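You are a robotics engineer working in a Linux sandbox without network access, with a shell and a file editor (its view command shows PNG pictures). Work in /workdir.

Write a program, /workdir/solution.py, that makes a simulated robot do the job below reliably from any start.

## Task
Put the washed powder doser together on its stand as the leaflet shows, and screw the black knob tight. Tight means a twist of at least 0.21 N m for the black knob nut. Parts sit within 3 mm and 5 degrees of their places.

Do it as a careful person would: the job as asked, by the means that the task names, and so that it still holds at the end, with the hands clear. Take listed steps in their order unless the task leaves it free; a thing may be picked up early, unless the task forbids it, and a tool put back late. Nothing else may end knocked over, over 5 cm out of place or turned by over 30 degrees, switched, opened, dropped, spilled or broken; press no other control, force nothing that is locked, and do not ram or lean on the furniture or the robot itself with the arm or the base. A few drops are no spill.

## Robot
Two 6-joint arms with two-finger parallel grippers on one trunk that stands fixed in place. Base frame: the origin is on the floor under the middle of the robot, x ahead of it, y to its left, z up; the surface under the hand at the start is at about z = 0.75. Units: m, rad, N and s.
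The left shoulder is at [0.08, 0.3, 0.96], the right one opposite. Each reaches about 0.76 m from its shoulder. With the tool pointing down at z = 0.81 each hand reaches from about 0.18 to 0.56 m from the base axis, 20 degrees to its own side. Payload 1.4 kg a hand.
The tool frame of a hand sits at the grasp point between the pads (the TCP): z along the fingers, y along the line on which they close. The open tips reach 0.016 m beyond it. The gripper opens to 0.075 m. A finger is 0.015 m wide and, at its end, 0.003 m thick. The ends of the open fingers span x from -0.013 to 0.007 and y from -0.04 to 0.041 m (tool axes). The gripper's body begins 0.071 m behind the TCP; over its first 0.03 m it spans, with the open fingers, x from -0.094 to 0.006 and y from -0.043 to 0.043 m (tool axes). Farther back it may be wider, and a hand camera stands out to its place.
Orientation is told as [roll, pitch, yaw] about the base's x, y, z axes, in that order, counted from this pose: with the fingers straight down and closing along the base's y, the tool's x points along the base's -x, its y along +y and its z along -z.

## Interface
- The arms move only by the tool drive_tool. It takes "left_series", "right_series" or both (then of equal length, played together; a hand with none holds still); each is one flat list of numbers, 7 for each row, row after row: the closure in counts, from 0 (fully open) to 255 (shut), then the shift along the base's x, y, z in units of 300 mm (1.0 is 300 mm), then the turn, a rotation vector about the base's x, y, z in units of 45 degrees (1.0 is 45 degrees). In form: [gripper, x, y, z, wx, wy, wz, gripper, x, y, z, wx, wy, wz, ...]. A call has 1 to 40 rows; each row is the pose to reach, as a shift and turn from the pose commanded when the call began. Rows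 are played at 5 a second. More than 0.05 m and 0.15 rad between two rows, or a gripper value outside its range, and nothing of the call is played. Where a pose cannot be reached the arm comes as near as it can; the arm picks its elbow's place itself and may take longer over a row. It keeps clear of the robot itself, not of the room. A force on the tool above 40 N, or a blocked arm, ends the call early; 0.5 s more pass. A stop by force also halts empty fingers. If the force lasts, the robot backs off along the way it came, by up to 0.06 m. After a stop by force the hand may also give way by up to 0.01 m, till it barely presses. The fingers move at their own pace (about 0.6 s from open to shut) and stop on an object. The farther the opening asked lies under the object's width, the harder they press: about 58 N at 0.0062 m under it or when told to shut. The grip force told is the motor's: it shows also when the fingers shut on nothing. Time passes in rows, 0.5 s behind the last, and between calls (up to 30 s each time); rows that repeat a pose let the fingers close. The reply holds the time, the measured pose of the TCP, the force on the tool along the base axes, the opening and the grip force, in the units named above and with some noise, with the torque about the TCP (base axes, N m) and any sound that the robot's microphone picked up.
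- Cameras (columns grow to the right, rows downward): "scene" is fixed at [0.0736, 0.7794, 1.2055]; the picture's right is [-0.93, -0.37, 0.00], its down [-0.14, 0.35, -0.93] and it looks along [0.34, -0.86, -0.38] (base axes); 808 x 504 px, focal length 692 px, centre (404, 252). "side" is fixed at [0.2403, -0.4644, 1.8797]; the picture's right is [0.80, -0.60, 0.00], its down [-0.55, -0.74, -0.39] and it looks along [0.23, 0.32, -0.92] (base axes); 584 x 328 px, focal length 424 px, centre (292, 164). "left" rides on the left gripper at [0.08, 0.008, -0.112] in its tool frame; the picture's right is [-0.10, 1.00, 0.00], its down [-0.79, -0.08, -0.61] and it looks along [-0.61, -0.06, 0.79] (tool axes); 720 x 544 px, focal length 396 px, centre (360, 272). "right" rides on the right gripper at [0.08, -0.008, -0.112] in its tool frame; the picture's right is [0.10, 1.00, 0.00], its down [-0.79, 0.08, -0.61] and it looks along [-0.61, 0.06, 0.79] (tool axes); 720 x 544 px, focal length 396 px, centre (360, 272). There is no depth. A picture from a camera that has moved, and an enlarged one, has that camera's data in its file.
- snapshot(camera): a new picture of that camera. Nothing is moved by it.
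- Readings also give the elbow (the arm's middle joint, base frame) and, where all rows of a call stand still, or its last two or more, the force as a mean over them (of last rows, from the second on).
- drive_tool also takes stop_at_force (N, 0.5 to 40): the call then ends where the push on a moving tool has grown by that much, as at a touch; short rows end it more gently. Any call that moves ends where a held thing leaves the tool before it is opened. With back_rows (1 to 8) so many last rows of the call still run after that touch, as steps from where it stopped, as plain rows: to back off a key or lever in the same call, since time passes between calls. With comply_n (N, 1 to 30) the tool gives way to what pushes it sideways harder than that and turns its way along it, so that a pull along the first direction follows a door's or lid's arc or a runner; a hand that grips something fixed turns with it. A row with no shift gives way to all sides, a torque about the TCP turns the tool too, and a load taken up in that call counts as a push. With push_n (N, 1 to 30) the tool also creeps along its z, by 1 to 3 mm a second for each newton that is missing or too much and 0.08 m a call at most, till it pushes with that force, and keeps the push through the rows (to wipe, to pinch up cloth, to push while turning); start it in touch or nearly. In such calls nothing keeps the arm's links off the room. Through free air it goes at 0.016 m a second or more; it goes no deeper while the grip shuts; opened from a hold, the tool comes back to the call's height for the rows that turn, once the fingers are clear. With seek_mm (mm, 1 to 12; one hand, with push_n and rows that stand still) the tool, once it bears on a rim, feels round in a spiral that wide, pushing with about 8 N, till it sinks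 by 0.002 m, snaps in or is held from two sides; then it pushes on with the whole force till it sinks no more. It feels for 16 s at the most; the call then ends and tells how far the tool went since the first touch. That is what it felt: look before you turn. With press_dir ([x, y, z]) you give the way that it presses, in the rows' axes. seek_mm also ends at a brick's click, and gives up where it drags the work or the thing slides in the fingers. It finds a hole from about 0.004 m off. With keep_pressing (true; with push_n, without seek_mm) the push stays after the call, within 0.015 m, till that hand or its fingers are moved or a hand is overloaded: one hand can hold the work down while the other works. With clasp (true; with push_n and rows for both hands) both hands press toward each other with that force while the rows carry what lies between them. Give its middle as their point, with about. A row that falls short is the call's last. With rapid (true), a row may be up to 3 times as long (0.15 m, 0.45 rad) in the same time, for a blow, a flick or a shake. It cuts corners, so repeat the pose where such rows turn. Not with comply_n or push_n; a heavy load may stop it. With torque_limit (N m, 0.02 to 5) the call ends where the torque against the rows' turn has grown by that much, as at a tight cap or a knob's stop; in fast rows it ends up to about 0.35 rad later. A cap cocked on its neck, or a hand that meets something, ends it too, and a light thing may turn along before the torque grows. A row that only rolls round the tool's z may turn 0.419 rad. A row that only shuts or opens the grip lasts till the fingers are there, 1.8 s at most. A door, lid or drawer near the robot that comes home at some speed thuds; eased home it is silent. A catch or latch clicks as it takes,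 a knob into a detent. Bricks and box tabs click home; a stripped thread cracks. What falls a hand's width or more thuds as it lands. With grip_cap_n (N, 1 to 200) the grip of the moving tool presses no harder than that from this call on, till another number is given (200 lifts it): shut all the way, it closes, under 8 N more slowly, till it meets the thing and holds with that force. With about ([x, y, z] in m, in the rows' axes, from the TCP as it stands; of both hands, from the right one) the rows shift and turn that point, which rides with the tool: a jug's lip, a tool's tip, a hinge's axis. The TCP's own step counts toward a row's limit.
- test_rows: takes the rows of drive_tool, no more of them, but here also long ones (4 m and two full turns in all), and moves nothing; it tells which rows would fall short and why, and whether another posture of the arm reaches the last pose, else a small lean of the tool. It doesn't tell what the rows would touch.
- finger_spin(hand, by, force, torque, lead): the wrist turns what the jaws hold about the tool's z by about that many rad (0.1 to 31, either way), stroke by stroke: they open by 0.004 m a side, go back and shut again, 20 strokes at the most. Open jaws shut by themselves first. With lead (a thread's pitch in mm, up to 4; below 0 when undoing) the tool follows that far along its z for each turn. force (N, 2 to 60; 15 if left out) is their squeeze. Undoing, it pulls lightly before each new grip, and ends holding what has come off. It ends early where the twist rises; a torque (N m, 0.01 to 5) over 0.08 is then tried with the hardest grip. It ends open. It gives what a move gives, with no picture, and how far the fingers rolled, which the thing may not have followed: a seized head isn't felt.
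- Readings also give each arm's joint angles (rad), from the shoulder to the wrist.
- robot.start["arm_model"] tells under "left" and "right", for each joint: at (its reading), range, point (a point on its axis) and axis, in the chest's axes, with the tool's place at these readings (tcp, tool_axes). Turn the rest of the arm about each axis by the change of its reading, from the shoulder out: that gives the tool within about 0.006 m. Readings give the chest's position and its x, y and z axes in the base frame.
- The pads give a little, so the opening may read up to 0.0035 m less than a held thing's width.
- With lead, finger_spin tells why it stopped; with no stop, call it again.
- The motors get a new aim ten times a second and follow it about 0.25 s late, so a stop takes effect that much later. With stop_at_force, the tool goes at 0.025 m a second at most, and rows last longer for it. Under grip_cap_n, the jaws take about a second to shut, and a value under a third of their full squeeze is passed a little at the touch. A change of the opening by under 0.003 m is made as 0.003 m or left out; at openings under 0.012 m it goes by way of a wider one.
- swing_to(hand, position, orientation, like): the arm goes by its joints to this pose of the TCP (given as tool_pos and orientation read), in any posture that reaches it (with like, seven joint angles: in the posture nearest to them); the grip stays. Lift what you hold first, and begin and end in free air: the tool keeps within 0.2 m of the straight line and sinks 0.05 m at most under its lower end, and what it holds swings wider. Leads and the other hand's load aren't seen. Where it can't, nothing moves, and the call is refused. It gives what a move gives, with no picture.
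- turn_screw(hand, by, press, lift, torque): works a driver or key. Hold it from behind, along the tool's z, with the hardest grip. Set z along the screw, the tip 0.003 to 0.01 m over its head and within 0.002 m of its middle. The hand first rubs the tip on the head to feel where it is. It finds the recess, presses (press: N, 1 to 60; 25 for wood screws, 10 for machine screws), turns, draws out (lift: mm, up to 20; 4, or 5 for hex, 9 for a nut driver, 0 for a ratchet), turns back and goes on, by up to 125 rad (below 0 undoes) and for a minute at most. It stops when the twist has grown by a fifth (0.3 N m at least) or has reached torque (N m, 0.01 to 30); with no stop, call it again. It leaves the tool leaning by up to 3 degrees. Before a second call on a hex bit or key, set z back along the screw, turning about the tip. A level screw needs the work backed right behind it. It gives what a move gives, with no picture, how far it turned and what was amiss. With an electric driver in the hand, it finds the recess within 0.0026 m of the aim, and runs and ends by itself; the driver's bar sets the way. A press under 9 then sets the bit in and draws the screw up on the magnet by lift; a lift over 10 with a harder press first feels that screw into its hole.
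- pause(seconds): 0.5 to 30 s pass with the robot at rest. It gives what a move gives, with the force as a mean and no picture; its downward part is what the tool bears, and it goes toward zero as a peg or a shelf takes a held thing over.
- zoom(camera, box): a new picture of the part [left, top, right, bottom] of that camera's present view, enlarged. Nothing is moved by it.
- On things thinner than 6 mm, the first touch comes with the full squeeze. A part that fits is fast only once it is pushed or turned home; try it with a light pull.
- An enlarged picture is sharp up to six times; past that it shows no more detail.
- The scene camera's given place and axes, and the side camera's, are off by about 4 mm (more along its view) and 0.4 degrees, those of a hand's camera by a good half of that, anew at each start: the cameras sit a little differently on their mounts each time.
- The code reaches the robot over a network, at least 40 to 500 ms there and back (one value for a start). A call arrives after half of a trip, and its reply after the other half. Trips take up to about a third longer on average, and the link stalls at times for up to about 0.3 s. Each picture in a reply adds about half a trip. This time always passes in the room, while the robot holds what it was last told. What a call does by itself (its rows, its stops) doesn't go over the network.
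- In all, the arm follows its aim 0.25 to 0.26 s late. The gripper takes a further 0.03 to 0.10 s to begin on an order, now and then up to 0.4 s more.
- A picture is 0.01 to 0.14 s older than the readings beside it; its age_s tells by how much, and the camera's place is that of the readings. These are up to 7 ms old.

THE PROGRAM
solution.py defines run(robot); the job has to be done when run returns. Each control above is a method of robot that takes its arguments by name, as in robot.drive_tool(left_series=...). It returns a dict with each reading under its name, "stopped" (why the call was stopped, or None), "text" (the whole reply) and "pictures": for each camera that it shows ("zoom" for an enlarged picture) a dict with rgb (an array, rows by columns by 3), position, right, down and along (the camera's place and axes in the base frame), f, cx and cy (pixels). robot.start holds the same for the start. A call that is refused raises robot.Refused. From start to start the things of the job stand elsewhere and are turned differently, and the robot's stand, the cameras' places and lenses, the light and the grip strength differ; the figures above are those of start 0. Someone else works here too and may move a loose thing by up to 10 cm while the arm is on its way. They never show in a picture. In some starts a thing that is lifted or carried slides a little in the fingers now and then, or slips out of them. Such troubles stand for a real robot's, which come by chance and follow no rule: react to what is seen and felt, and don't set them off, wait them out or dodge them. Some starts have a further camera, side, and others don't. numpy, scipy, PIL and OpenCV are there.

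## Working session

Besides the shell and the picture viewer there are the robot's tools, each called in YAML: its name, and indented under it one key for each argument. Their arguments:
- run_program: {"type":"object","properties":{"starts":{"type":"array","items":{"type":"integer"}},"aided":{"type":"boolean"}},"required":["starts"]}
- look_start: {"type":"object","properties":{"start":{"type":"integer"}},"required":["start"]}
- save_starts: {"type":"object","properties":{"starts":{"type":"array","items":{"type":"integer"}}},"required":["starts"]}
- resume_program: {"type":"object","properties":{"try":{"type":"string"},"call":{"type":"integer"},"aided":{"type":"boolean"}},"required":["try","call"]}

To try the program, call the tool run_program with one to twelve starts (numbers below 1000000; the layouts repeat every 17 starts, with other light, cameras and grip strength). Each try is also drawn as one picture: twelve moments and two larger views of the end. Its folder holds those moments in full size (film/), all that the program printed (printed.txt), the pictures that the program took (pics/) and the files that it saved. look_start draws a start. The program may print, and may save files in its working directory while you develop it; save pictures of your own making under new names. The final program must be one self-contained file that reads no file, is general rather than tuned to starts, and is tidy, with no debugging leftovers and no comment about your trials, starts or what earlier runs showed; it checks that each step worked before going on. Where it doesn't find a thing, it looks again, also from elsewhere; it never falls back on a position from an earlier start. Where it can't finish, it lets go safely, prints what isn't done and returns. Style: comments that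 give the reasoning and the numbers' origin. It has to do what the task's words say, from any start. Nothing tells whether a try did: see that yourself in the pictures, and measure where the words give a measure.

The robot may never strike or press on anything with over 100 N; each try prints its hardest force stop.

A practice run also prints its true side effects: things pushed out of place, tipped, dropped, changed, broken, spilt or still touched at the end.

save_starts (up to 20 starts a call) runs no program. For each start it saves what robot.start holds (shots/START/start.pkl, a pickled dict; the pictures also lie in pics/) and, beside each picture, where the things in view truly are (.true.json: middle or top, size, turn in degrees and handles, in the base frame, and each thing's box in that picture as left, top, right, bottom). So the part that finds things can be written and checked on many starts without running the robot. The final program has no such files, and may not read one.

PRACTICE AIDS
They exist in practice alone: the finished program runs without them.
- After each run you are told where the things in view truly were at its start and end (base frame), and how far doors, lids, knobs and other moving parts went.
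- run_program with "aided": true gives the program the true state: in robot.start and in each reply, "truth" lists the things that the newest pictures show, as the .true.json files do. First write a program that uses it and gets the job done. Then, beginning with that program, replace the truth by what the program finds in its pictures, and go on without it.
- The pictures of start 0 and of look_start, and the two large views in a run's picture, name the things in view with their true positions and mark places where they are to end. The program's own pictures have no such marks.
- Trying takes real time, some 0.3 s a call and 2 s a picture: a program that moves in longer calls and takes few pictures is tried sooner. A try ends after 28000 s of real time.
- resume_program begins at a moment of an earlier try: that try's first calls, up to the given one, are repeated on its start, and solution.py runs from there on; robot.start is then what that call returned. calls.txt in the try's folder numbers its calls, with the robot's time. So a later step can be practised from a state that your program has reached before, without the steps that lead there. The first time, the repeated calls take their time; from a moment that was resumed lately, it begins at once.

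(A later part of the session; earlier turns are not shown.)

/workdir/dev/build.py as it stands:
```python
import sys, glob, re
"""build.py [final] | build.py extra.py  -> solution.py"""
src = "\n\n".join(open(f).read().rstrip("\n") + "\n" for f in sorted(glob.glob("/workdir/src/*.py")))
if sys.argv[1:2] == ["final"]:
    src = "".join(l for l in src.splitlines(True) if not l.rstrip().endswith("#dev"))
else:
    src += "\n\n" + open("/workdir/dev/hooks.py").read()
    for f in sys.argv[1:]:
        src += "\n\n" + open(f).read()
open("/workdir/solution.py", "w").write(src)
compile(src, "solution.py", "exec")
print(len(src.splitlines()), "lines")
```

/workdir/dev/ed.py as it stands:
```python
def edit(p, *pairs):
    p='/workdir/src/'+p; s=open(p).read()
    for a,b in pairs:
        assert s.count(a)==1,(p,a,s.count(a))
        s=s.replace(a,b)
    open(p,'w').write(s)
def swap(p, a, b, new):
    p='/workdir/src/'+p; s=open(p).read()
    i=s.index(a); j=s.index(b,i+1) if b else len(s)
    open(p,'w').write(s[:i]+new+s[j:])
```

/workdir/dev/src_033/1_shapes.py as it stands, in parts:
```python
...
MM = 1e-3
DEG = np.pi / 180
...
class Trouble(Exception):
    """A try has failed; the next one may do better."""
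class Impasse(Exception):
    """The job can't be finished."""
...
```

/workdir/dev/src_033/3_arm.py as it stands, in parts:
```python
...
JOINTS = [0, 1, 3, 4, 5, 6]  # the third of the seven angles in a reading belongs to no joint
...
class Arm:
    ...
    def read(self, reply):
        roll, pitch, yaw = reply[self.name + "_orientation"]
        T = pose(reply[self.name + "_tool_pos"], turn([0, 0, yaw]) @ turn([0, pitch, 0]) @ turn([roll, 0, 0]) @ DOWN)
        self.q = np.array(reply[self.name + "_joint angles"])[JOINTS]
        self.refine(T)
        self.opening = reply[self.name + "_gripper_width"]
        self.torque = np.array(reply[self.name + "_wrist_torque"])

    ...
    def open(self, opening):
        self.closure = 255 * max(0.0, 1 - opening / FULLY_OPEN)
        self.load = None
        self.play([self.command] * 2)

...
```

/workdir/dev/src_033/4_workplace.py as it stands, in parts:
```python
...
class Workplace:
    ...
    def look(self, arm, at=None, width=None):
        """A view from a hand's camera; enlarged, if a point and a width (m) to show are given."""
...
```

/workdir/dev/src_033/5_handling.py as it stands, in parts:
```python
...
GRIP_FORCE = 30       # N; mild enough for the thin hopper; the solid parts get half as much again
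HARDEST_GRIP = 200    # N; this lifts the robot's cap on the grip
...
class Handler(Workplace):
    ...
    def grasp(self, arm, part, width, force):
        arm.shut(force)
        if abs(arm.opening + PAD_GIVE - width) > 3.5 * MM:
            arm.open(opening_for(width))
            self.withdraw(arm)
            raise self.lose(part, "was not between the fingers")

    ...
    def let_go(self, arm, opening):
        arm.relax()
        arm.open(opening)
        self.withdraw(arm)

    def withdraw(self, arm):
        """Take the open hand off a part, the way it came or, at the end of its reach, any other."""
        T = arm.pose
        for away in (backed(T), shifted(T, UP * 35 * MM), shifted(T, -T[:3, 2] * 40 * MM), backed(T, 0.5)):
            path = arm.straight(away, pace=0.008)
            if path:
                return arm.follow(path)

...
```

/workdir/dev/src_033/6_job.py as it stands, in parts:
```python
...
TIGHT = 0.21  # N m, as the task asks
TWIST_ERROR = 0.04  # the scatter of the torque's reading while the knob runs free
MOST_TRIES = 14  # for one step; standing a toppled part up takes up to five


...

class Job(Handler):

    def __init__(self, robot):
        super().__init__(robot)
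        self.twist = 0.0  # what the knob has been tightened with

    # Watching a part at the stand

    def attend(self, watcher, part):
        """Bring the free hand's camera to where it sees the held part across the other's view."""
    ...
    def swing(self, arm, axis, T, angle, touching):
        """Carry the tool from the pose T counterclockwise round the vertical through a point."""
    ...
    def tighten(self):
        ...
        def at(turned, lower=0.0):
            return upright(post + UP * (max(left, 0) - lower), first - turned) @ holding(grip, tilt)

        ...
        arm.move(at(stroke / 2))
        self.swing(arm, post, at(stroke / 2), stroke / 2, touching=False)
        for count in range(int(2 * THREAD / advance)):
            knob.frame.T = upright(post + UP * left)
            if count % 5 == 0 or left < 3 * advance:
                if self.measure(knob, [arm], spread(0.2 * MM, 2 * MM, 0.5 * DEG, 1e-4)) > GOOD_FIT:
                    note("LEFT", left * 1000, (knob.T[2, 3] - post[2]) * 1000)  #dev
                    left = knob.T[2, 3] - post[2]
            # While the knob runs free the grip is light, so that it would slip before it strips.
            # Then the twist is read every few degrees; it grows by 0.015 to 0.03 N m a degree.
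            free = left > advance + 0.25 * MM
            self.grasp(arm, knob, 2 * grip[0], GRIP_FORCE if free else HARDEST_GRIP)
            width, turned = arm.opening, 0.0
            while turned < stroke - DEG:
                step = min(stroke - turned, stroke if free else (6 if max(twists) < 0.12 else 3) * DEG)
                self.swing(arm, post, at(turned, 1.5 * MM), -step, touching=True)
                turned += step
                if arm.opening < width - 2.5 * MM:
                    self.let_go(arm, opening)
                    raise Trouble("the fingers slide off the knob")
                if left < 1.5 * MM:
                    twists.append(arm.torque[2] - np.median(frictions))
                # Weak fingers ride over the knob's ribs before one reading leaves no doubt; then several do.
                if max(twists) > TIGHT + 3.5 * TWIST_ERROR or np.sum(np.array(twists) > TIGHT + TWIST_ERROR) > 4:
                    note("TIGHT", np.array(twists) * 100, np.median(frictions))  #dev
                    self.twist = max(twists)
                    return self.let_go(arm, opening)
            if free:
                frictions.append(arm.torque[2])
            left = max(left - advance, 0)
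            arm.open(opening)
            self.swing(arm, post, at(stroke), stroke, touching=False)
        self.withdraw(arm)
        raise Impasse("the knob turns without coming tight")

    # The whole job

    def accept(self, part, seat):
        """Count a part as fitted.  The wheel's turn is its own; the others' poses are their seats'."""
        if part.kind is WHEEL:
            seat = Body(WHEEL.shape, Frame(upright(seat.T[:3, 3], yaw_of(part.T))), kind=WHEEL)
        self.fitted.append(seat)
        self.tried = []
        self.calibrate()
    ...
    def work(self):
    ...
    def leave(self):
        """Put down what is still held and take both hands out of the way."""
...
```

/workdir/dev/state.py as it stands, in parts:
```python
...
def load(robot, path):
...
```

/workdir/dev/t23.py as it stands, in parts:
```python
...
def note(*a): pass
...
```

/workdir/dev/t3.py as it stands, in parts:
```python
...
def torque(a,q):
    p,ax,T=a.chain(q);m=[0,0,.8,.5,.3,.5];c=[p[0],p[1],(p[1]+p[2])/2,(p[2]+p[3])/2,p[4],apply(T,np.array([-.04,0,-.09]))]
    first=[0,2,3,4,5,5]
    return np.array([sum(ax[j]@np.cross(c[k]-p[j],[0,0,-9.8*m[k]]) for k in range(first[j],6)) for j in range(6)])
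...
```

```bash
cd /workdir; grep -v "  drive" runs/034_start73/log.txt | cut -c1-170; grep -i "sound\|crack" runs/034_start73/log.txt | cut -c1-300
```

```text
[293 1295s] .9189]
right_orientation: [0.063, -1.187, 0.787]
right_ft_force: [4.2, 0.5, -0.8]
right_mean force: [3.96, 0.61, -0.01]
right_wrist_torque: [-0.09, -0.12, 0.21]
right_gripper_width: 0.031
right_grip_force: 57.0
right_joint angles: [0.262, 0.81, 0.0, 1.356, -0.143, 1.026, -0.222]
right_elbow: [0.2641, -0.245, 1.1419]
chest position: [-0.0, 0.0002, 0.9599]
chest axes: [[1.0, 0.0, 0.0], [0.0, 1.0, 0.0], [0.0, 0.0, 1.0]]
[299 1312s] PROBE 0 drive 0.41 [20.0 21.0 21.0 19.0 17.0] lead Mz 2.12 nut [80.0] hand 48.8 w 31.0
[306 1338s] PROBE 1 drive 0.57 [19.0 17.0 20.0 24.0 21.0] lead Mz 2.67 nut [79.0] hand 46.0 w 31.0
[313 1356s] PROBE 2 drive 0.24 [19.0 20.0 18.0 21.0 17.0] lead Mz 1.57 nut [78.0] hand 42.7 w 31.0
[320 1371s] PROBE 3 drive 0.17 [16.0 15.0 12.0 10.0  8.0] lead Mz 1.39 nut [78.0] hand 39.6 w 30.7
[327 1385s] PROBE 4 drive 0.28 [14.0 11.0 11.0  9.0  7.0] lead Mz 1.11 nut [78.0] hand 36.5 w 30.2
[334 1409s] PROBE 5 drive 0.22 [15.0  6.0  5.0  2.0  2.0] lead Mz 1.24 nut [78.0] hand 33.8 w 30.2
[341 1435s] PROBE 6 drive 0.42 [25.0 25.0 22.0 19.0 22.0] lead Mz 1.49 nut [78.0] hand 31.5 w 30.0
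[348 1461s] PROBE 7 drive 0.41 [32.0 27.0 25.0 24.0 22.0] lead Mz 1.27 nut [76.0] hand 28.5 w 30.0
[355 1485s] PROBE 8 drive 0.50 [41.0 39.0 35.0 29.0 33.0] lead Mz 1.43 nut [74.0] hand 26.0 w 30.0
[362 1503s] PROBE 9 drive 0.56 [44.0 41.0 40.0 34.0 31.0] lead Mz 1.23 nut [71.0] hand 23.0 w 30.0
[369 1518s] PROBE 10 drive 0.62 [54.0 48.0 45.0 34.0 36.0] lead Mz 1.16 nut [68.0] hand 20.1 w 30.0
[376 1538s] PROBE 11 drive 0.66 [61.0 59.0 48.0 39.0 32.0] lead Mz 1.33 nut [66.0] hand 17.4 w 30.2
[383 1561s] PROBE 12 drive 0.67 [68.0 50.0 44.0 41.0 33.0] lead Mz 1.38 nut [65.0] hand 14.1 w 30.2
[390 1580s] PROBE 13 drive 0.69 [56.0 45.0 43.0 46.0 38.0] lead Mz 1.30 nut [63.0] hand 10.9 w 30.2
[397 1599s] PROBE 14 drive 0.62 [48.0 45.0 43.0 40.0 31.0] lead Mz 1.57 nut [63.0] hand 7.9 w 30.5
```

```bash
cd /workdir; cat > /tmp/e.py <<'E'
exec(open('dev/ed.py').read())
edit('6_job.py',
('''TWIST_ERROR = 0.04  # the scatter of the torque's reading while the knob runs free
''','''TWIST_ERROR = 0.04  # the scatter of the torque's reading while the knob runs free
TAKING_HOLD = 0.12  # a twist from which on the knob is taken to bear on the hopper's bar
'''))
swap('6_job.py','''            # While the knob runs free the grip is light''','    # The whole job','''            # While the knob runs free the grip is light, so that it would slip before it strips.
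            # Then the twist is read every few degrees; it grows by about 0.02 N m a degree.
            free = left > advance + 0.25 * MM and max(twists) < TAKING_HOLD
            self.grasp(arm, knob, 2 * grip[0], GRIP_FORCE if free else HARDEST_GRIP)
            width, turned = arm.opening, 0.0
            while turned < stroke - DEG:
                step = min(stroke - turned, stroke if free else (6 if max(twists) < TAKING_HOLD else 3) * DEG)
                self.swing(arm, post, at(turned, 1.5 * MM), -step, touching=True)
                turned += step
                if arm.opening < width - 2.5 * MM:
                    self.let_go(arm, opening)
                    raise Trouble("the fingers slide off the knob")
                if left < 1.5 * MM:
                    twists.append(steady_twist(arm, np.median(frictions)))
                if turned_enough(twists):
                    note("TIGHT", np.array(twists) * 100, np.median(frictions))  #dev
                    self.let_go(arm, opening)
                    self.twist = max(twists)
                    if self.twist < TIGHT:
                        raise Impasse("the fingers slip on the knob at %.2f N m" % self.twist)
                    return
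            if free:
                frictions.append(arm.torque[2])
            left = max(left - advance, 0)
            arm.open(opening)
            self.swing(arm, post, at(stroke), stroke, touching=False)
        self.withdraw(arm)
        raise Impasse("the knob turns without coming tight")

''')
edit('6_job.py',
('''class Job(Handler):
''','''def steady_twist(arm, friction):
    """The clockwise twist that a hand keeps up.

    Right after a move the reading has spikes of up to three times that, so a high one is taken
    again at rest.  By then the pads have crept a little, which errs on the safe side.
    """
    if arm.torque[2] - friction > TAKING_HOLD:
        arm.read(arm.robot.pause(seconds=0.5))
    return arm.torque[2] - friction


def turned_enough(twists):
    """Whether these readings, 3 degrees apart, show the knob safely tight or as tight as it will get.

    Weak fingers ride over the knob's ribs early; each rib that goes by is another try.
    """
    strained = len(list(itertools.dropwhile(lambda twist: twist < TIGHT - TWIST_ERROR, twists)))
    return max(twists) > TIGHT + (3 if strained < 25 else 1) * TWIST_ERROR or strained > 100


class Job(Handler):
'''))
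E
python3 /tmp/e.py; cat > dev/r11.py <<'E'
import traceback
def run(robot):
    global TRUTH
    TRUTH = True
    near = lambda f: np.abs(pickle.load(open(f, "rb"))["arms"][1]["q"] - np.array(robot.start["right_joint angles"])[JOINTS]).max()
    job = load(robot, min(["/workdir/runs/%s/state_9.pkl" % r for r in ("033_start73", "026_start49", "033_start62")], key=near))
    try:
        job.work(); job.look(job.arms[1]); job.leave(); print(job.twist)
    except Exception:
        note(traceback.format_exc()); print(traceback.format_exc()[-300:])
E
python3 dev/build.py dev/state.py dev/r2.py dev/r11.py; grep "CHECKPOINT 9" runs/026_start49/log.txt runs/033_start62/log.txt
```

```text
2366 lines
runs/026_start49/log.txt:[299 891s] CHECKPOINT 9 call 299
runs/033_start62/log.txt:[371 1176s] CHECKPOINT 9 call 371
```

resume_program:
  try: "026_start49"
  call: 299
  aided: true

```text
start 49: the program ran to its end; ended at 891 s after 163 calls; force stops 0; side effects: none; picture: runs/035_start49/film.png
truly, at the start (base frame, m): outlet spout middle [0.425, 0.118, 0.772], turned -107.0 degrees; white wear plate middle [0.579, 0.141, 0.765], turned -56.0 degrees; blue cup wheel middle [0.513, 0.249, 0.762], turned -82.0 degrees; measuring cup middle [0.459, -0.101, 0.768], turned -122.0 degrees; measuring cup middle [0.446, -0.168, 0.768], turned -93.0 degrees; measuring cup middle [0.375, -0.284, 0.768], turned -99.0 degrees; yellow top plate middle [0.55, -0.292, 0.764], turned -108.0 degrees; powder hopper middle [0.492, -0.468, 0.791], turned 5.0 degrees; black knob nut middle [0.386, -0.064, 0.761], turned 70.0 degrees; leaflet middle [0.712, -0.396, 0.899], turned -92.0 degrees; berry powder tub middle [0.725, 0.269, 0.806], turned -94.0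 degrees; orange powder tub middle [0.724, 0.144, 0.806], turned -106.0 degrees
truly, at the end (base frame, m): outlet spout middle [0.526, -0.079, 0.821], turned -128.0 degrees; white wear plate middle [0.566, -0.079, 0.85], turned -91.0 degrees; blue cup wheel middle [0.566, -0.08, 0.855], turned -91.0 degrees; measuring cup middle [0.586, -0.114, 0.861], turned -124.0 degrees; measuring cup middle [0.587, -0.045, 0.861], turned -84.0 degrees; measuring cup middle [0.526, -0.079, 0.861], turned -78.0 degrees; yellow top plate middle [0.566, -0.079, 0.881], turned -90.0 degrees; powder hopper middle [0.607, -0.08, 0.921], turned 89.0 degrees; black knob nut middle [0.605, -0.166, 0.897], turned 33.0 degrees; leaflet middle [0.712, -0.396, 0.899], turned -92.0 degrees
0.39
```

```bash
cd /workdir; grep "\] TIGHT " runs/035_start49/log.txt -A1 | cut -c1-400; grep -B16 "\] TIGHT " runs/035_start49/log.txt | grep drive | sed -E 's/drive right [0-9]+ t=[0-9]+ \[[^]]*\]//' | cut -c1-130; grep -o "nut [^;]*" runs/035_start49/log.txt | tail -4
```

```text
[457 1470s] TIGHT [ 0.0  3.0  4.5  1.0  1.0 -4.0  1.0  0.0  1.0 -4.0 -5.0 -3.0  1.0  2.0  4.0  9.0 12.0 14.0 25.0 16.0 13.0  5.0  8.0 10.0 17.0 19.0 31.0 17.0 19.0 28.0 23.0 31.0 31.0 39.0] 0.05
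[458 1474s]   drive right 2 t=882 [ 581.1 -176.4  905.8] w=30.6 g=55 lead [-1.1  1.2 -6.6  3.2  4.0  5.3] F [ 0.0 -1.1 -0.6] Mz 0.27  
[433 1373s]    w=30.4 g=55 lead [ -5.7  17.3  -9.6  11.0 -12.1  -2.0] F [0.1 1.3 0.0] Mz -0.05  
[434 1377s]    w=30.2 g=55 lead [ -3.8 -17.6  16.4 -17.5  24.7  15.2] F [ 1.1  0.1 -0.4] Mz 0.10  
[435 1381s]    w=30.1 g=55 lead [ -0.2 -17.1  13.7 -12.6  27.4  18.3] F [ 3.3 -0.6 -0.6] Mz 0.13  
[436 1385s]    w=30.1 g=55 lead [  0.7 -20.9  17.7 -18.0  33.4  25.6] F [ 2.5 -0.7  0.2] Mz 0.19  
[438 1392s]    w=30.1 g=55 lead [  1.8 -21.4  14.7  -7.7  39.6  21.6] F [ 3.1 -0.2 -0.8] Mz 0.18  
[440 1400s]    w=30.1 g=55 lead [  2.5 -21.0  13.3  -5.5  42.1  24.1] F [ 3.2 -1.0 -0.5] Mz 0.36  
[442 1408s]    w=30.1 g=55 lead [  2.2 -20.8  14.2  -6.1  39.0  24.3] F [ 3.4 -1.0 -0.3] Mz 0.29  
[444 1417s]    w=30.1 g=55 lead [  1.1 -18.7  14.5  -9.4  35.5  28.1] F [ 9.3 -0.2 -0.6] Mz 0.82  
[446 1425s]    w=30.2 g=55 lead [  2.5 -20.5  13.8  -5.9  39.3  29.1] F [ 2.4 -0.6  0.8] Mz 0.28  
[448 1433s]    w=30.2 g=55 lead [  5.0 -23.5  19.3 -11.7  49.7  37.3] F [ 2.3 -0.6 -0.2] Mz 0.50  
[450 1441s]    w=30.2 g=55 lead [  4.9 -22.5  17.2  -8.5  47.2  34.6] F [ 2.7 -0.9  0.6] Mz 0.48  
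[452 1449s]    w=30.2 g=55 lead [  7.4 -22.8  14.7  -3.1  54.0  36.8] F [ 3.8 -1.2 -0.6] Mz 0.56  
[454 1458s]    w=30.4 g=55 lead [  7.3 -19.8  10.8  -0.7  50.8  37.8] F [ 1.9 -1.9  0.4] Mz 0.54  
[456 1466s]    w=30.6 g=55 lead [  8.8 -18.4  10.9  -5.6  51.3  35.6] F [ 1.3 -1.8  1.8] Mz 0.38  
nut [86.0 40.1 51.1] yaw -88.6 lean 0.5 sd [0.1 0.2 0.1 6.7 4.8 0.1] moved [   0.1   -0.0   -0.3    0.7    8.8 1570.8] [(0.66, 165), (0.87, 268), (0.0, 0), (0.9, 101), (0.54, 121), (0.0, 0), (0.85, 35), (0.35, 33), (0.93, 265), (0.85, 191)] [array([ 1.0,  1.8,  0.0, -0.9, -1.1,  4.5])]
nut 605,-166,897 y57 t0
nut [86.0 40.0 51.0] yaw -88.6 lean 0.4 sd [0.1 0.2 0.1 6.2 4.6 0.1] moved [   0.0    0.0   -0.2   -2.9    7.7 1570.8] [(0.74, 164), (0.9, 237), (0.0, 0), (0.88, 101), (0.62, 120), (0.0, 0), (0.95, 35), (0.48, 33), (0.67, 265), (0.83, 178)] [array([ 1.1,  1.9,  0.4, -3.1, -0.8,  6.2])]
nut 605,-166,897 y33 t0
```

```bash
cd /workdir && python3 dev/build.py final && wc -l solution.py && awk 'length>118' solution.py | head && grep -n "note(\|#dev\|open(\|pickle\|imwrite\|truth" solution.py | head -20; python3 -c "import ast;ast.parse(open('solution.py').read())"; python3 -m pyflakes solution.py 2>/dev/null | head
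```

```text
2217 lines
2217 solution.py
1045:    def open(self, opening):
1256:                        arm.open(FULLY_OPEN)
1681:        arm.open(opening_for(width))
1711:            arm.open(opening_for(width))
1731:            arm.open(opening_for(arm.width))
1740:        arm.open(opening)
1869:            watcher.open(FULLY_OPEN)
2030:        arm.open(opening)
2093:        arm.open(opening)
2125:            arm.open(opening)
```

```bash
cd /workdir && sed -n 1,420p solution.py
```

```text
"""Put the powder doser together on its stand and screw the black knob tight.

The leaflet's order is: spout, white wear plate, blue wheel, three cups, yellow top plate,
hopper, knob.  The fits have about 0.25 mm of play and 1 mm chamfers, while the arms' readings
are millimetres and degrees off.  So all is done by sight: models of the parts are fitted to the
edges in the hand cameras' pictures, one hand watching while the other one puts a part in.

Units are m, rad and N, except in the parts' drawings, which are in mm.  A pose is a 4 x 4 matrix.
"""
import collections
import contextlib
import copy
import functools
import itertools

import cv2
import numpy as np
from scipy.spatial import ConvexHull

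MM = 1e-3
DEG = np.pi / 180
TABLE = 0.75                       # the table's height; the arms are calibrated to agree with it
UP = np.array([0.0, 0.0, 1.0])
DOWN = np.diag([-1.0, 1.0, -1.0])  # the tool's axes at orientation [0, 0, 0]


class Trouble(Exception):
    """A try has failed; the next one may do better."""


class Impasse(Exception):
    """The job can't be finished."""


# ---------------------------------------------------------------------------------------- poses

def turn(vector):
    return cv2.Rodrigues(np.asarray(vector, float))[0]


def turn_vector(R):
    """Inverse of turn(); cv2's own rounds tiny turns to zero."""
    axis = np.array([R[2, 1] - R[1, 2], R[0, 2] - R[2, 0], R[1, 0] - R[0, 1]]) / 2
    sine, cosine = np.linalg.norm(axis), (np.trace(R) - 1) / 2
    if sine < 1e-4:
        return axis if cosine > 0 else cv2.Rodrigues(np.ascontiguousarray(R))[0].ravel()
    return axis / sine * np.arctan2(sine, cosine)


def pose(position=(0, 0, 0), R=None):
    T = np.eye(4)
    T[:3, 3] = position
    if R is not None:
        T[:3, :3] = R
    return T


def upright(position, yaw=0.0):
    return pose(position, turn(UP * yaw))


def spin(yaw):
    return upright((0, 0, 0), yaw)


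def inverse(T):
    return pose(-T[:3, :3].T @ T[:3, 3], T[:3, :3].T)


def apply(T, points):
    return points @ T[:3, :3].T + T[:3, 3]


def shifted(T, shift):
    return pose(T[:3, 3] + shift, T[:3, :3])


def nudged(T, step):
    """T shifted by step[:3] and turned about its own origin by step[3:], both in base axes."""
    return pose(T[:3, 3] + step[:3], turn(step[3:]) @ T[:3, :3])


def step_between(start, end):
    return np.r_[end[:3, 3] - start[:3, 3], turn_vector(end[:3, :3] @ start[:3, :3].T)]


def yaw_of(T):
    """The turn about the vertical that is left when the lean is taken out."""
    return np.arctan2(T[1, 0] - T[0, 1], T[0, 0] + T[1, 1])


def lean_of(T):
    return np.arccos(np.clip(T[2, 2], -1, 1))


def wrapped(angle, period=2 * np.pi):
    return (angle + period / 2) % period - period / 2


def heading(azimuth):
    return np.array([np.cos(azimuth), np.sin(azimuth), 0.0])


def tool_axes(azimuth, tilt):
    """Fingers closing level, pointing toward azimuth and tilted up from straight down."""
    return turn(UP * azimuth) @ turn([0, -tilt, 0]) @ DOWN


def cross(a, b):
    """np.cross along the last axis, without its overhead."""
    return a[..., [1, 2, 0]] * b[..., [2, 0, 1]] - a[..., [2, 0, 1]] * b[..., [1, 2, 0]]


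# --------------------------------------------------------------------------------------- shapes

class Shape:
    """A solid made of upright turned pieces, bores through them, and convex blocks.

    A turned piece or bore is (x, y, [(z, radius), ...]); a block is a list of corners.
    The solid's visible edges are its rings, its boxes' edges, the given lines and its outline.
    """
    PITCH = 0.5 * MM  # spacing of the points kept along an edge

    def __init__(self, turned=(), bores=(), boxes=(), blocks=(), lines=()):
        cones, runs = [], []
        for sign, pieces in ((1, turned), (-1, bores)):
            for x, y, profile in pieces:
                cones += [(x, y, z0, z1, r0, r1, sign / MM)
                          for (z0, r0), (z1, r1) in zip(profile, profile[1:]) if z1 > z0]
                runs += [self.ring(x * MM, y * MM, z * MM, r * MM) for z, r in profile]
        self.cones = np.array(cones, float).reshape(-1, 7) * MM
        blocks, lines = list(blocks), list(lines)
        for low, high in boxes:
            corners = np.array(list(itertools.product(*zip(low, high))))
            blocks.append(corners)
            lines += [(a, b) for a, b in itertools.combinations(corners, 2) if np.sum(a != b) == 1]
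        self.blocks = [np.unique(ConvexHull(np.array(b) * MM).equations.round(7), axis=0) for b in blocks]
        self.runs = runs + [self.line(np.array(a) * MM, np.array(b) * MM) for a, b in lines]
        corners = [np.array(b) * MM for b in blocks] + [points for points, _ in self.runs]
        low, high = np.vstack(corners).min(0), np.vstack(corners).max(0)
        self.middle, self.extent, self.height = (low + high) / 2, np.linalg.norm(high - low) / 2, high[2]
        self.points = np.vstack([points[::12] for points, _ in self.runs] or corners)

    @classmethod
    def ring(cls, x, y, z, radius):
        count = int(2 * np.pi * radius / cls.PITCH)
        angle = np.arange(count) * 2 * np.pi / count
        c, s = np.cos(angle), np.sin(angle)
        return np.c_[x + radius * c, y + radius * s, z + 0 * c], np.c_[-s, c, 0 * c]

    @classmethod
    def line(cls, a, b):
        length = np.linalg.norm(b - a)
        count = max(1, int(length / cls.PITCH))
        return a + np.outer((np.arange(count) + 0.5) / count, b - a), np.tile((b - a) / length, (count, 1))

    def edges(self, eye, spacing):
        """Points and tangents on all edges as they lie for this eye, hidden ones included."""
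        runs = list(self.runs)
        for x, y, z0, z1, r0, r1, sign in self.cones:
            if sign < 0 or z1 - z0 < 3 * MM:
                continue
            away = np.hypot(eye[0] - x, eye[1] - y)
            grazing = (r0 + (r1 - r0) / (z1 - z0) * (eye[2] - z0)) / max(away, MM)
            if abs(grazing) < 1:
                for side in (-1, 1):
                    out = heading(np.arctan2(eye[1] - y, eye[0] - x) + side * np.arccos(grazing))
                    runs.append(self.line([x, y, z0] + r0 * out, [x, y, z1] + r1 * out))
        stride = max(1, round(spacing / self.PITCH))
        return tuple(np.vstack([run[k][stride // 2::stride] for run in runs]) for k in (0, 1))

    def thickness(self, points, eye):
        """How much of the solid lies between each point and the eye."""
        way = eye - points
        length = np.linalg.norm(way, axis=1)
        way = way / length[:, None]
        way[np.abs(way) < 1e-9] = 1e-9
        total = np.zeros(len(points))
        if len(self.cones):
            x, y, z0, z1, r0, r1, sign = self.cones.T[:, :, None]
            (px, py, pz), (dx, dy, dz) = points.T, way.T
            slope = (r1 - r0) / (z1 - z0)
            radius, growth = r0 + slope * (pz - z0), slope * dz
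            a = dx * dx + dy * dy - growth ** 2
            a[np.abs(a) < 1e-12] = 1e-12
            b = (px - x) * dx + (py - y) * dy - radius * growth
            root = np.sqrt(np.maximum(b * b - a * ((px - x) ** 2 + (py - y) ** 2 - radius ** 2), 0))
            first, last = -b / a - root / np.abs(a), -b / a + root / np.abs(a)
            # A ray steeper than the cone's flank stays inside it toward the cone's wide end.
            enter = np.where(a > 0, first, np.where(growth > 0, last, -np.inf))
            leave = np.where(a > 0, last, np.where(growth > 0, np.inf, first))
            ends = (z0 - pz) / dz, (z1 - pz) / dz
            enter = np.maximum(np.maximum(enter, np.minimum(*ends)), 0)
            leave = np.minimum(np.minimum(leave, np.maximum(*ends)), length)
            total += (sign * np.maximum(leave - enter, 0)).sum(0)
        for planes in self.blocks:
            rate = way @ planes[:, :3].T
            rate[np.abs(rate) < 1e-9] = 1e-9
            reach = -(points @ planes[:, :3].T + planes[:, 3] + 1e-6) / rate
            enter = np.maximum(np.where(rate < 0, reach, 0).max(1), 0)
            leave = np.minimum(np.where(rate > 0, reach, np.inf).min(1), length)
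            total += np.maximum(leave - enter, 0)
        return total

    def clearance(self, points):
        """Each point's distance from the solid with its bores filled; below 0 inside."""
        least = np.inf
        outer = self.cones[self.cones[:, 6] > 0]
        if len(outer):
            x, y, z0, z1, r0, r1, _ = outer.T[:, :, None]
            px, py, pz = points.T
            aside = np.hypot(px - x, py - y) - (r0 + (r1 - r0) * np.clip((pz - z0) / (z1 - z0), 0, 1))
            above = np.maximum(z0 - pz, pz - z1)
            least = (np.hypot(np.maximum(aside, 0), np.maximum(above, 0))
                     + np.minimum(np.maximum(aside, above), 0)).min(0)
        for planes in self.blocks:
            least = np.minimum(least, (points @ planes[:, :3].T + planes[:, 3]).max(1))
        return least


def chamfered_bore(x, y, radius, low, high, chamfer=1.0):
    return x, y, [(low, radius + chamfer), (low + chamfer, radius), (high - chamfer, radius),
                  (high, radius + chamfer)]


# The drawings were measured by fitting them to enlarged pictures (good to about 0.1 mm).
# A part's origin is the middle of its underside.  The stand's is the foot of its spindle, with
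# x to the right and y to the rear as the leaflet shows it.
STAND_HEIGHT = 85 * MM
CUP_HOLES = [(0.0, -40.0), (34.64, 20.0), (-34.64, 20.0)]  # on a circle of 40 mm, one in front
STAND = Shape(
    turned=[(0, 0, [(0, 5), (56.1, 5), (57.5, 3.6)]),
            (-86, 40, [(0, 9), (45.5, 9), (45.5, 4), (58, 4), (59.3, 2.7)]),
            (86, 40, [(0, 9), (45.5, 9), (45.5, 3.7), (62.5, 3.7)])],
    bores=[chamfered_bore(0, -40, 12.25, -8, 0)],
    boxes=[((-102, -70, -8), (102, 70, 0)),
           ((-102, -60, -85), (-94, 60, -8)), ((94, -60, -85), (102, 60, -8))])
# The stand is fixed to a table in a corner of the room.  In its frame these are the table's left
# front corner and, on the right and behind, the walls (good to 15 mm).
TABLE_SPAN = np.array([(-430, -245), (570, 210)]) * MM
# Behind the stand the leaflet leans back and the powder tubs stand; the hands keep out of there.
BACKDROP = Shape(blocks=[[(x, y, z) for x in (40, 650) for y, z in ((88, -85), (185, 225), (260, 225), (260, -85))],
                         list(itertools.product((-650, 40), (103, 260), (-85, 32)))])


class Kind:
    """A kind of part: its shape, how it is held and how it goes onto the stand (all in mm).

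    face:   height and radii of rings on its top, by which it is looked for
    grips:  radius of the round that is gripped, height of the fingertips, top of that round
    seat:   where its origin ends up on the stand
    entry:  how far above the seat it first meets what it fits on or in
    period: the turn after which it looks the same; None if it is round
    key:    how far from its axis it has to fit on something, so that its turn matters
    rests:  the leans (degrees, about its x) at which its outline lets it lie when it has toppled
    """

    def __init__(self, name, shape, face, grips, seat, entry, period=None, key=0, rests=()):
        self.name, self.shape, self.period, self.key = name, shape, period, key * MM
        self.rests = np.array(rests) * DEG
        self.girth = shape.cones[:, 4:6].max()
        self.face = face[0] * MM, np.array(face[1]) * MM
        self.grips, self.seat, self.entry = np.array(grips) * MM, np.array(seat) * MM, entry * MM

    def resting(self, place, lean=0.0, yaw=0.0, roll=0.0):
        """Its pose when it stands or lies with its middle over this place on the table."""
        R = turn(UP * yaw) @ turn([lean, 0, 0]) @ turn(UP * roll)
        return pose(place - R @ self.shape.middle * [1, 1, 0] - UP * (self.shape.points @ R[2]).min(), R)


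SPOUT = Kind(
    "outlet spout",
    Shape(turned=[(0, 0, [(0, 10.7), (1.3, 12), (36, 12), (36, 17), (43, 17), (44, 16)])],
          bores=[(0, 0, [(0, 10), (34, 10), (44, 11.9)])]),
    face=(44, [11.9, 16.5]), grips=[(17, 34.5, 43)], seat=(0, -40, -36), entry=36, rests=[82, 180])
WHITE = Kind(
    "white wear plate",
    Shape(turned=[(0, 0, [(0, 64), (8, 64), (8, 12), (28.6, 12), (30, 10.6)])],
          bores=[(0, 0, [(0, 5.25), (30, 5.25)]), chamfered_bore(0, -40, 17.45, 0, 8)]),
    face=(8, [64]), grips=[(12, 11.5, 28)], seat=(0, 0, 0), entry=57.5, period=2 * np.pi, key=40)
WHEEL = Kind(
    "blue cup wheel",
    Shape(turned=[(0, 0, [(0, 62), (12, 62), (12, 18), (23.4, 18)])],
          bores=[(0, 0, [(0, 12.2), (23.4, 12.2)])] + [chamfered_bore(*c, 13.25, 0, 12) for c in CUP_HOLES]),
    face=(12, [62]), grips=[(18, 13.5, 23.4)], seat=(0, 0, 8), entry=22, period=2 * np.pi / 3, key=15)
CUP = Kind(
    "measuring cup",
    Shape(turned=[(0, 0, [(0, 11.6), (1.4, 13), (11.6, 13), (11.6, 16), (23.6, 16), (23.6, 13),
                          (33.8, 13), (35.2, 11.6)])],
          bores=[(0, 0, [(0, 10.25), (35.2, 10.25)])]),
    face=(35.2, [10.25, 12.3]), grips=[(16, 13.5, 23.6), (13, 25, 33.8)], seat=(0, 0, 8.4), entry=11.6,
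    rests=[90])
YELLOW = Kind(
    "yellow top plate",
    Shape(turned=[(0, 0, [(0, 62), (12, 62), (12, 14), (28, 14)])],
          bores=[(0, 0, [(0, 5.2), (28, 5.2)])] + [chamfered_bore(*c, 13.35, 0, 12, 1.2) for c in CUP_HOLES]),
    face=(12, [62]), grips=[(14, 14.5, 28)], seat=(0, 0, 32), entry=25.5, period=2 * np.pi / 3, key=40)
HOPPER = Kind(
    "powder hopper",
    Shape(turned=[(0, 0, [(6, 15.5), (18, 15.5), (52, 36), (82, 36)])],
          bores=[(0, 0, [(52, 34.8), (82, 34.8)])] + [chamfered_bore(x, 0, 4.25, 0, 6, 0.85) for x in (-86, 86)],
          boxes=[((-100, -18, 0), (100, 18, 6))]),
    face=(82, [35.4]), grips=[(36, 50, 82)], seat=(0, 40, 45.2), entry=17, period=np.pi, key=86,
    rests=[71, 180])
KNOB = Kind(
    "black knob nut",
    Shape(turned=[(0, 0, [(0, 8.6), (9, 8.6), (9, 15.8), (21, 15.8), (22, 14.8)])],
          bores=[(0, 0, [(0, 4.1), (22, 4.1)])]),
    face=(22, [15.3]), grips=[(16, 6, 21), (16, 9, 21)], seat=(86, 40, 58.4), entry=4.1, rests=[90, 47, 180])
THREAD = 7.25 * MM  # the knob's seat is where its thread begins; it is screwed down this far from there
LEAD = 1.25 * MM    # for each turn: M8
PLATES = [WHITE, WHEEL, YELLOW]
ORDER = [SPOUT, WHITE, WHEEL, CUP, CUP, CUP, YELLOW, HOPPER, KNOB]


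# The hand, in its tool frame (mm), from the robot's data and from pictures of it.  Each finger
# is a triangular plate, straight on the camera's side (+x) and thickening toward its root.
FULLY_OPEN = 75 * MM
FINGER_SECTIONS = [(16, -5, 3), (-12, -28, 7), (-54, -75, 24), (-71, -94, 26)]  # z, far x, thickness
FINGER_BACK = 7                                                                # near x
HAND_BOXES = [((-94, -43, -85), (8, 43, -54)),     # slides
              ((-74, -30, -200), (-14, 30, -85)),  # motors
              ((-14, -9, -128), (80, 9, -117))]    # the camera's stalk
CAMERA_CUBE = [(89 + dx, y, -121 + dz) for y in (-20, 20) for dx, dz in ((16, 2), (-2, 16), (-16, -2), (2, -16))]


def finger_blocks(opening, margin=0.0):
    blocks = []
    for side in (-1, 1):
        sections = [[(x, side * (opening / MM / 2 + y), z + margin * (z > 0))
                     for x in (far - margin, FINGER_BACK + margin) for y in (-margin / 2, thick + margin)]
                    for z, far, thick in FINGER_SECTIONS]
        blocks += [a + b for a, b in zip(sections, sections[1:])]
    return blocks


@functools.lru_cache(None)
def hand_shape(opening):
    """What the hand hides in a picture, with a margin for its own uncertain place."""
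    boxes = [list(itertools.product(*zip(*box))) for box in HAND_BOXES[:2]]
    return Shape(blocks=finger_blocks(opening, margin=1.5) + boxes)


@functools.lru_cache(None)
def hand_points(opening):
    """Points along the hand's edges, for keeping it clear of things."""
    points = []
    boxes = [list(itertools.product(*zip(*box))) for box in HAND_BOXES]
    for blocks, pitch in ((finger_blocks(opening), 6), (boxes + [CAMERA_CUBE], 16)):
        for corners in blocks:
            for a, b in itertools.combinations(np.array(corners, float), 2):
                points.append(np.linspace(a, b, 2 + int(np.linalg.norm(b - a) / pitch)))
    points = np.vstack(points)
    return points[np.unique((points / 3).round(), axis=0, return_index=True)[1]] * MM


def finger_outline(opening):
    """The fingers' outline as their own camera sees it, averaged over many camera mountings."""
    lines = []
    for side in (-1, 1):
        y = opening / MM / 2
        for path in ([(-9.4, y, 9), (-19.1, y, -3), (-26.5, y, -15), (-34.8, y, -27)],
                     [(7.3, y + 3, 9), (7.3, y + 5.2, -3), (7.3, y + 6.9, -13), (7.3, y + 11.8, -25),
                      (7.3, y + 17.7, -39), (7.3, y + 23.4, -53)],
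                     [(5.3, y, 14.3), (-2.7, y, 14.3)], [(6.3, y + 0.5, 14.6), (6.3, y + 2.5, 14.6)]):
            path = np.array(path) * [1, side, 1]
            lines += list(zip(path, path[1:]))
    return Shape(lines=lines)


# --------------------------------------------------------------------------------------- vision

class Frame:
    """A pose.  With a covariance (of a step as in nudged()) fit() may change it."""

    def __init__(self, T, covariance=None):
        self.T = T
        self.expect(T, covariance)

    def expect(self, T, covariance):
        self.T, self.prior, self.covariance = T, T, covariance


def spread(level, height, lean, yaw):
    """The covariance of a pose from its four kinds of standard deviation."""
    return np.diag(np.array([level, level, height, lean, lean, yaw]) ** 2)


class Body:
    """A shape in a frame; several can share one, as the cups share the wheel's."""

    def __init__(self, shape, frame, offset=np.eye(4), kind=None):
        self.shape, self.frame, self.offset, self.kind = shape, frame, offset, kind

    @property
    def T(self):
        return self.frame.T @ self.offset

    @property
    def middle(self):
        return apply(self.T, self.shape.middle)


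class View:
    """A picture and the frame of its camera (x right, y down, z along the view).

    arm and q tell which arm took it at which angles; hands are the bodies of the hands in it.
    """

    def __init__(self, picture, frame, arm=None, hands=()):
        self.frame, self.rgb = frame, picture["rgb"]
        self.arm, self.q, self.hands = arm, arm and arm.q, list(hands)
        self.f, self.centre = picture["f"], np.array([picture["cx"], picture["cy"]]) - 0.5
        self.size = np.array(self.rgb.shape[1::-1])
        # The square root evens out the contrast of edges on dark and on bright things.
        self.image = cv2.GaussianBlur(16 * np.sqrt(self.rgb.astype(np.float32) + 4), (0, 0), 0.8)
        dx, dy = (cv2.Sobel(self.image, cv2.CV_32F, *axis, scale=1 / 8) for axis in ((1, 0), (0, 1)))
        strength = np.sqrt((dx * dx + dy * dy).sum(2))
        self.noise = max(0.7, float(np.percentile(strength[::3, ::3], 30)))
        # The edges, thinned to their crests, as the cosine and sine of twice their direction.
```

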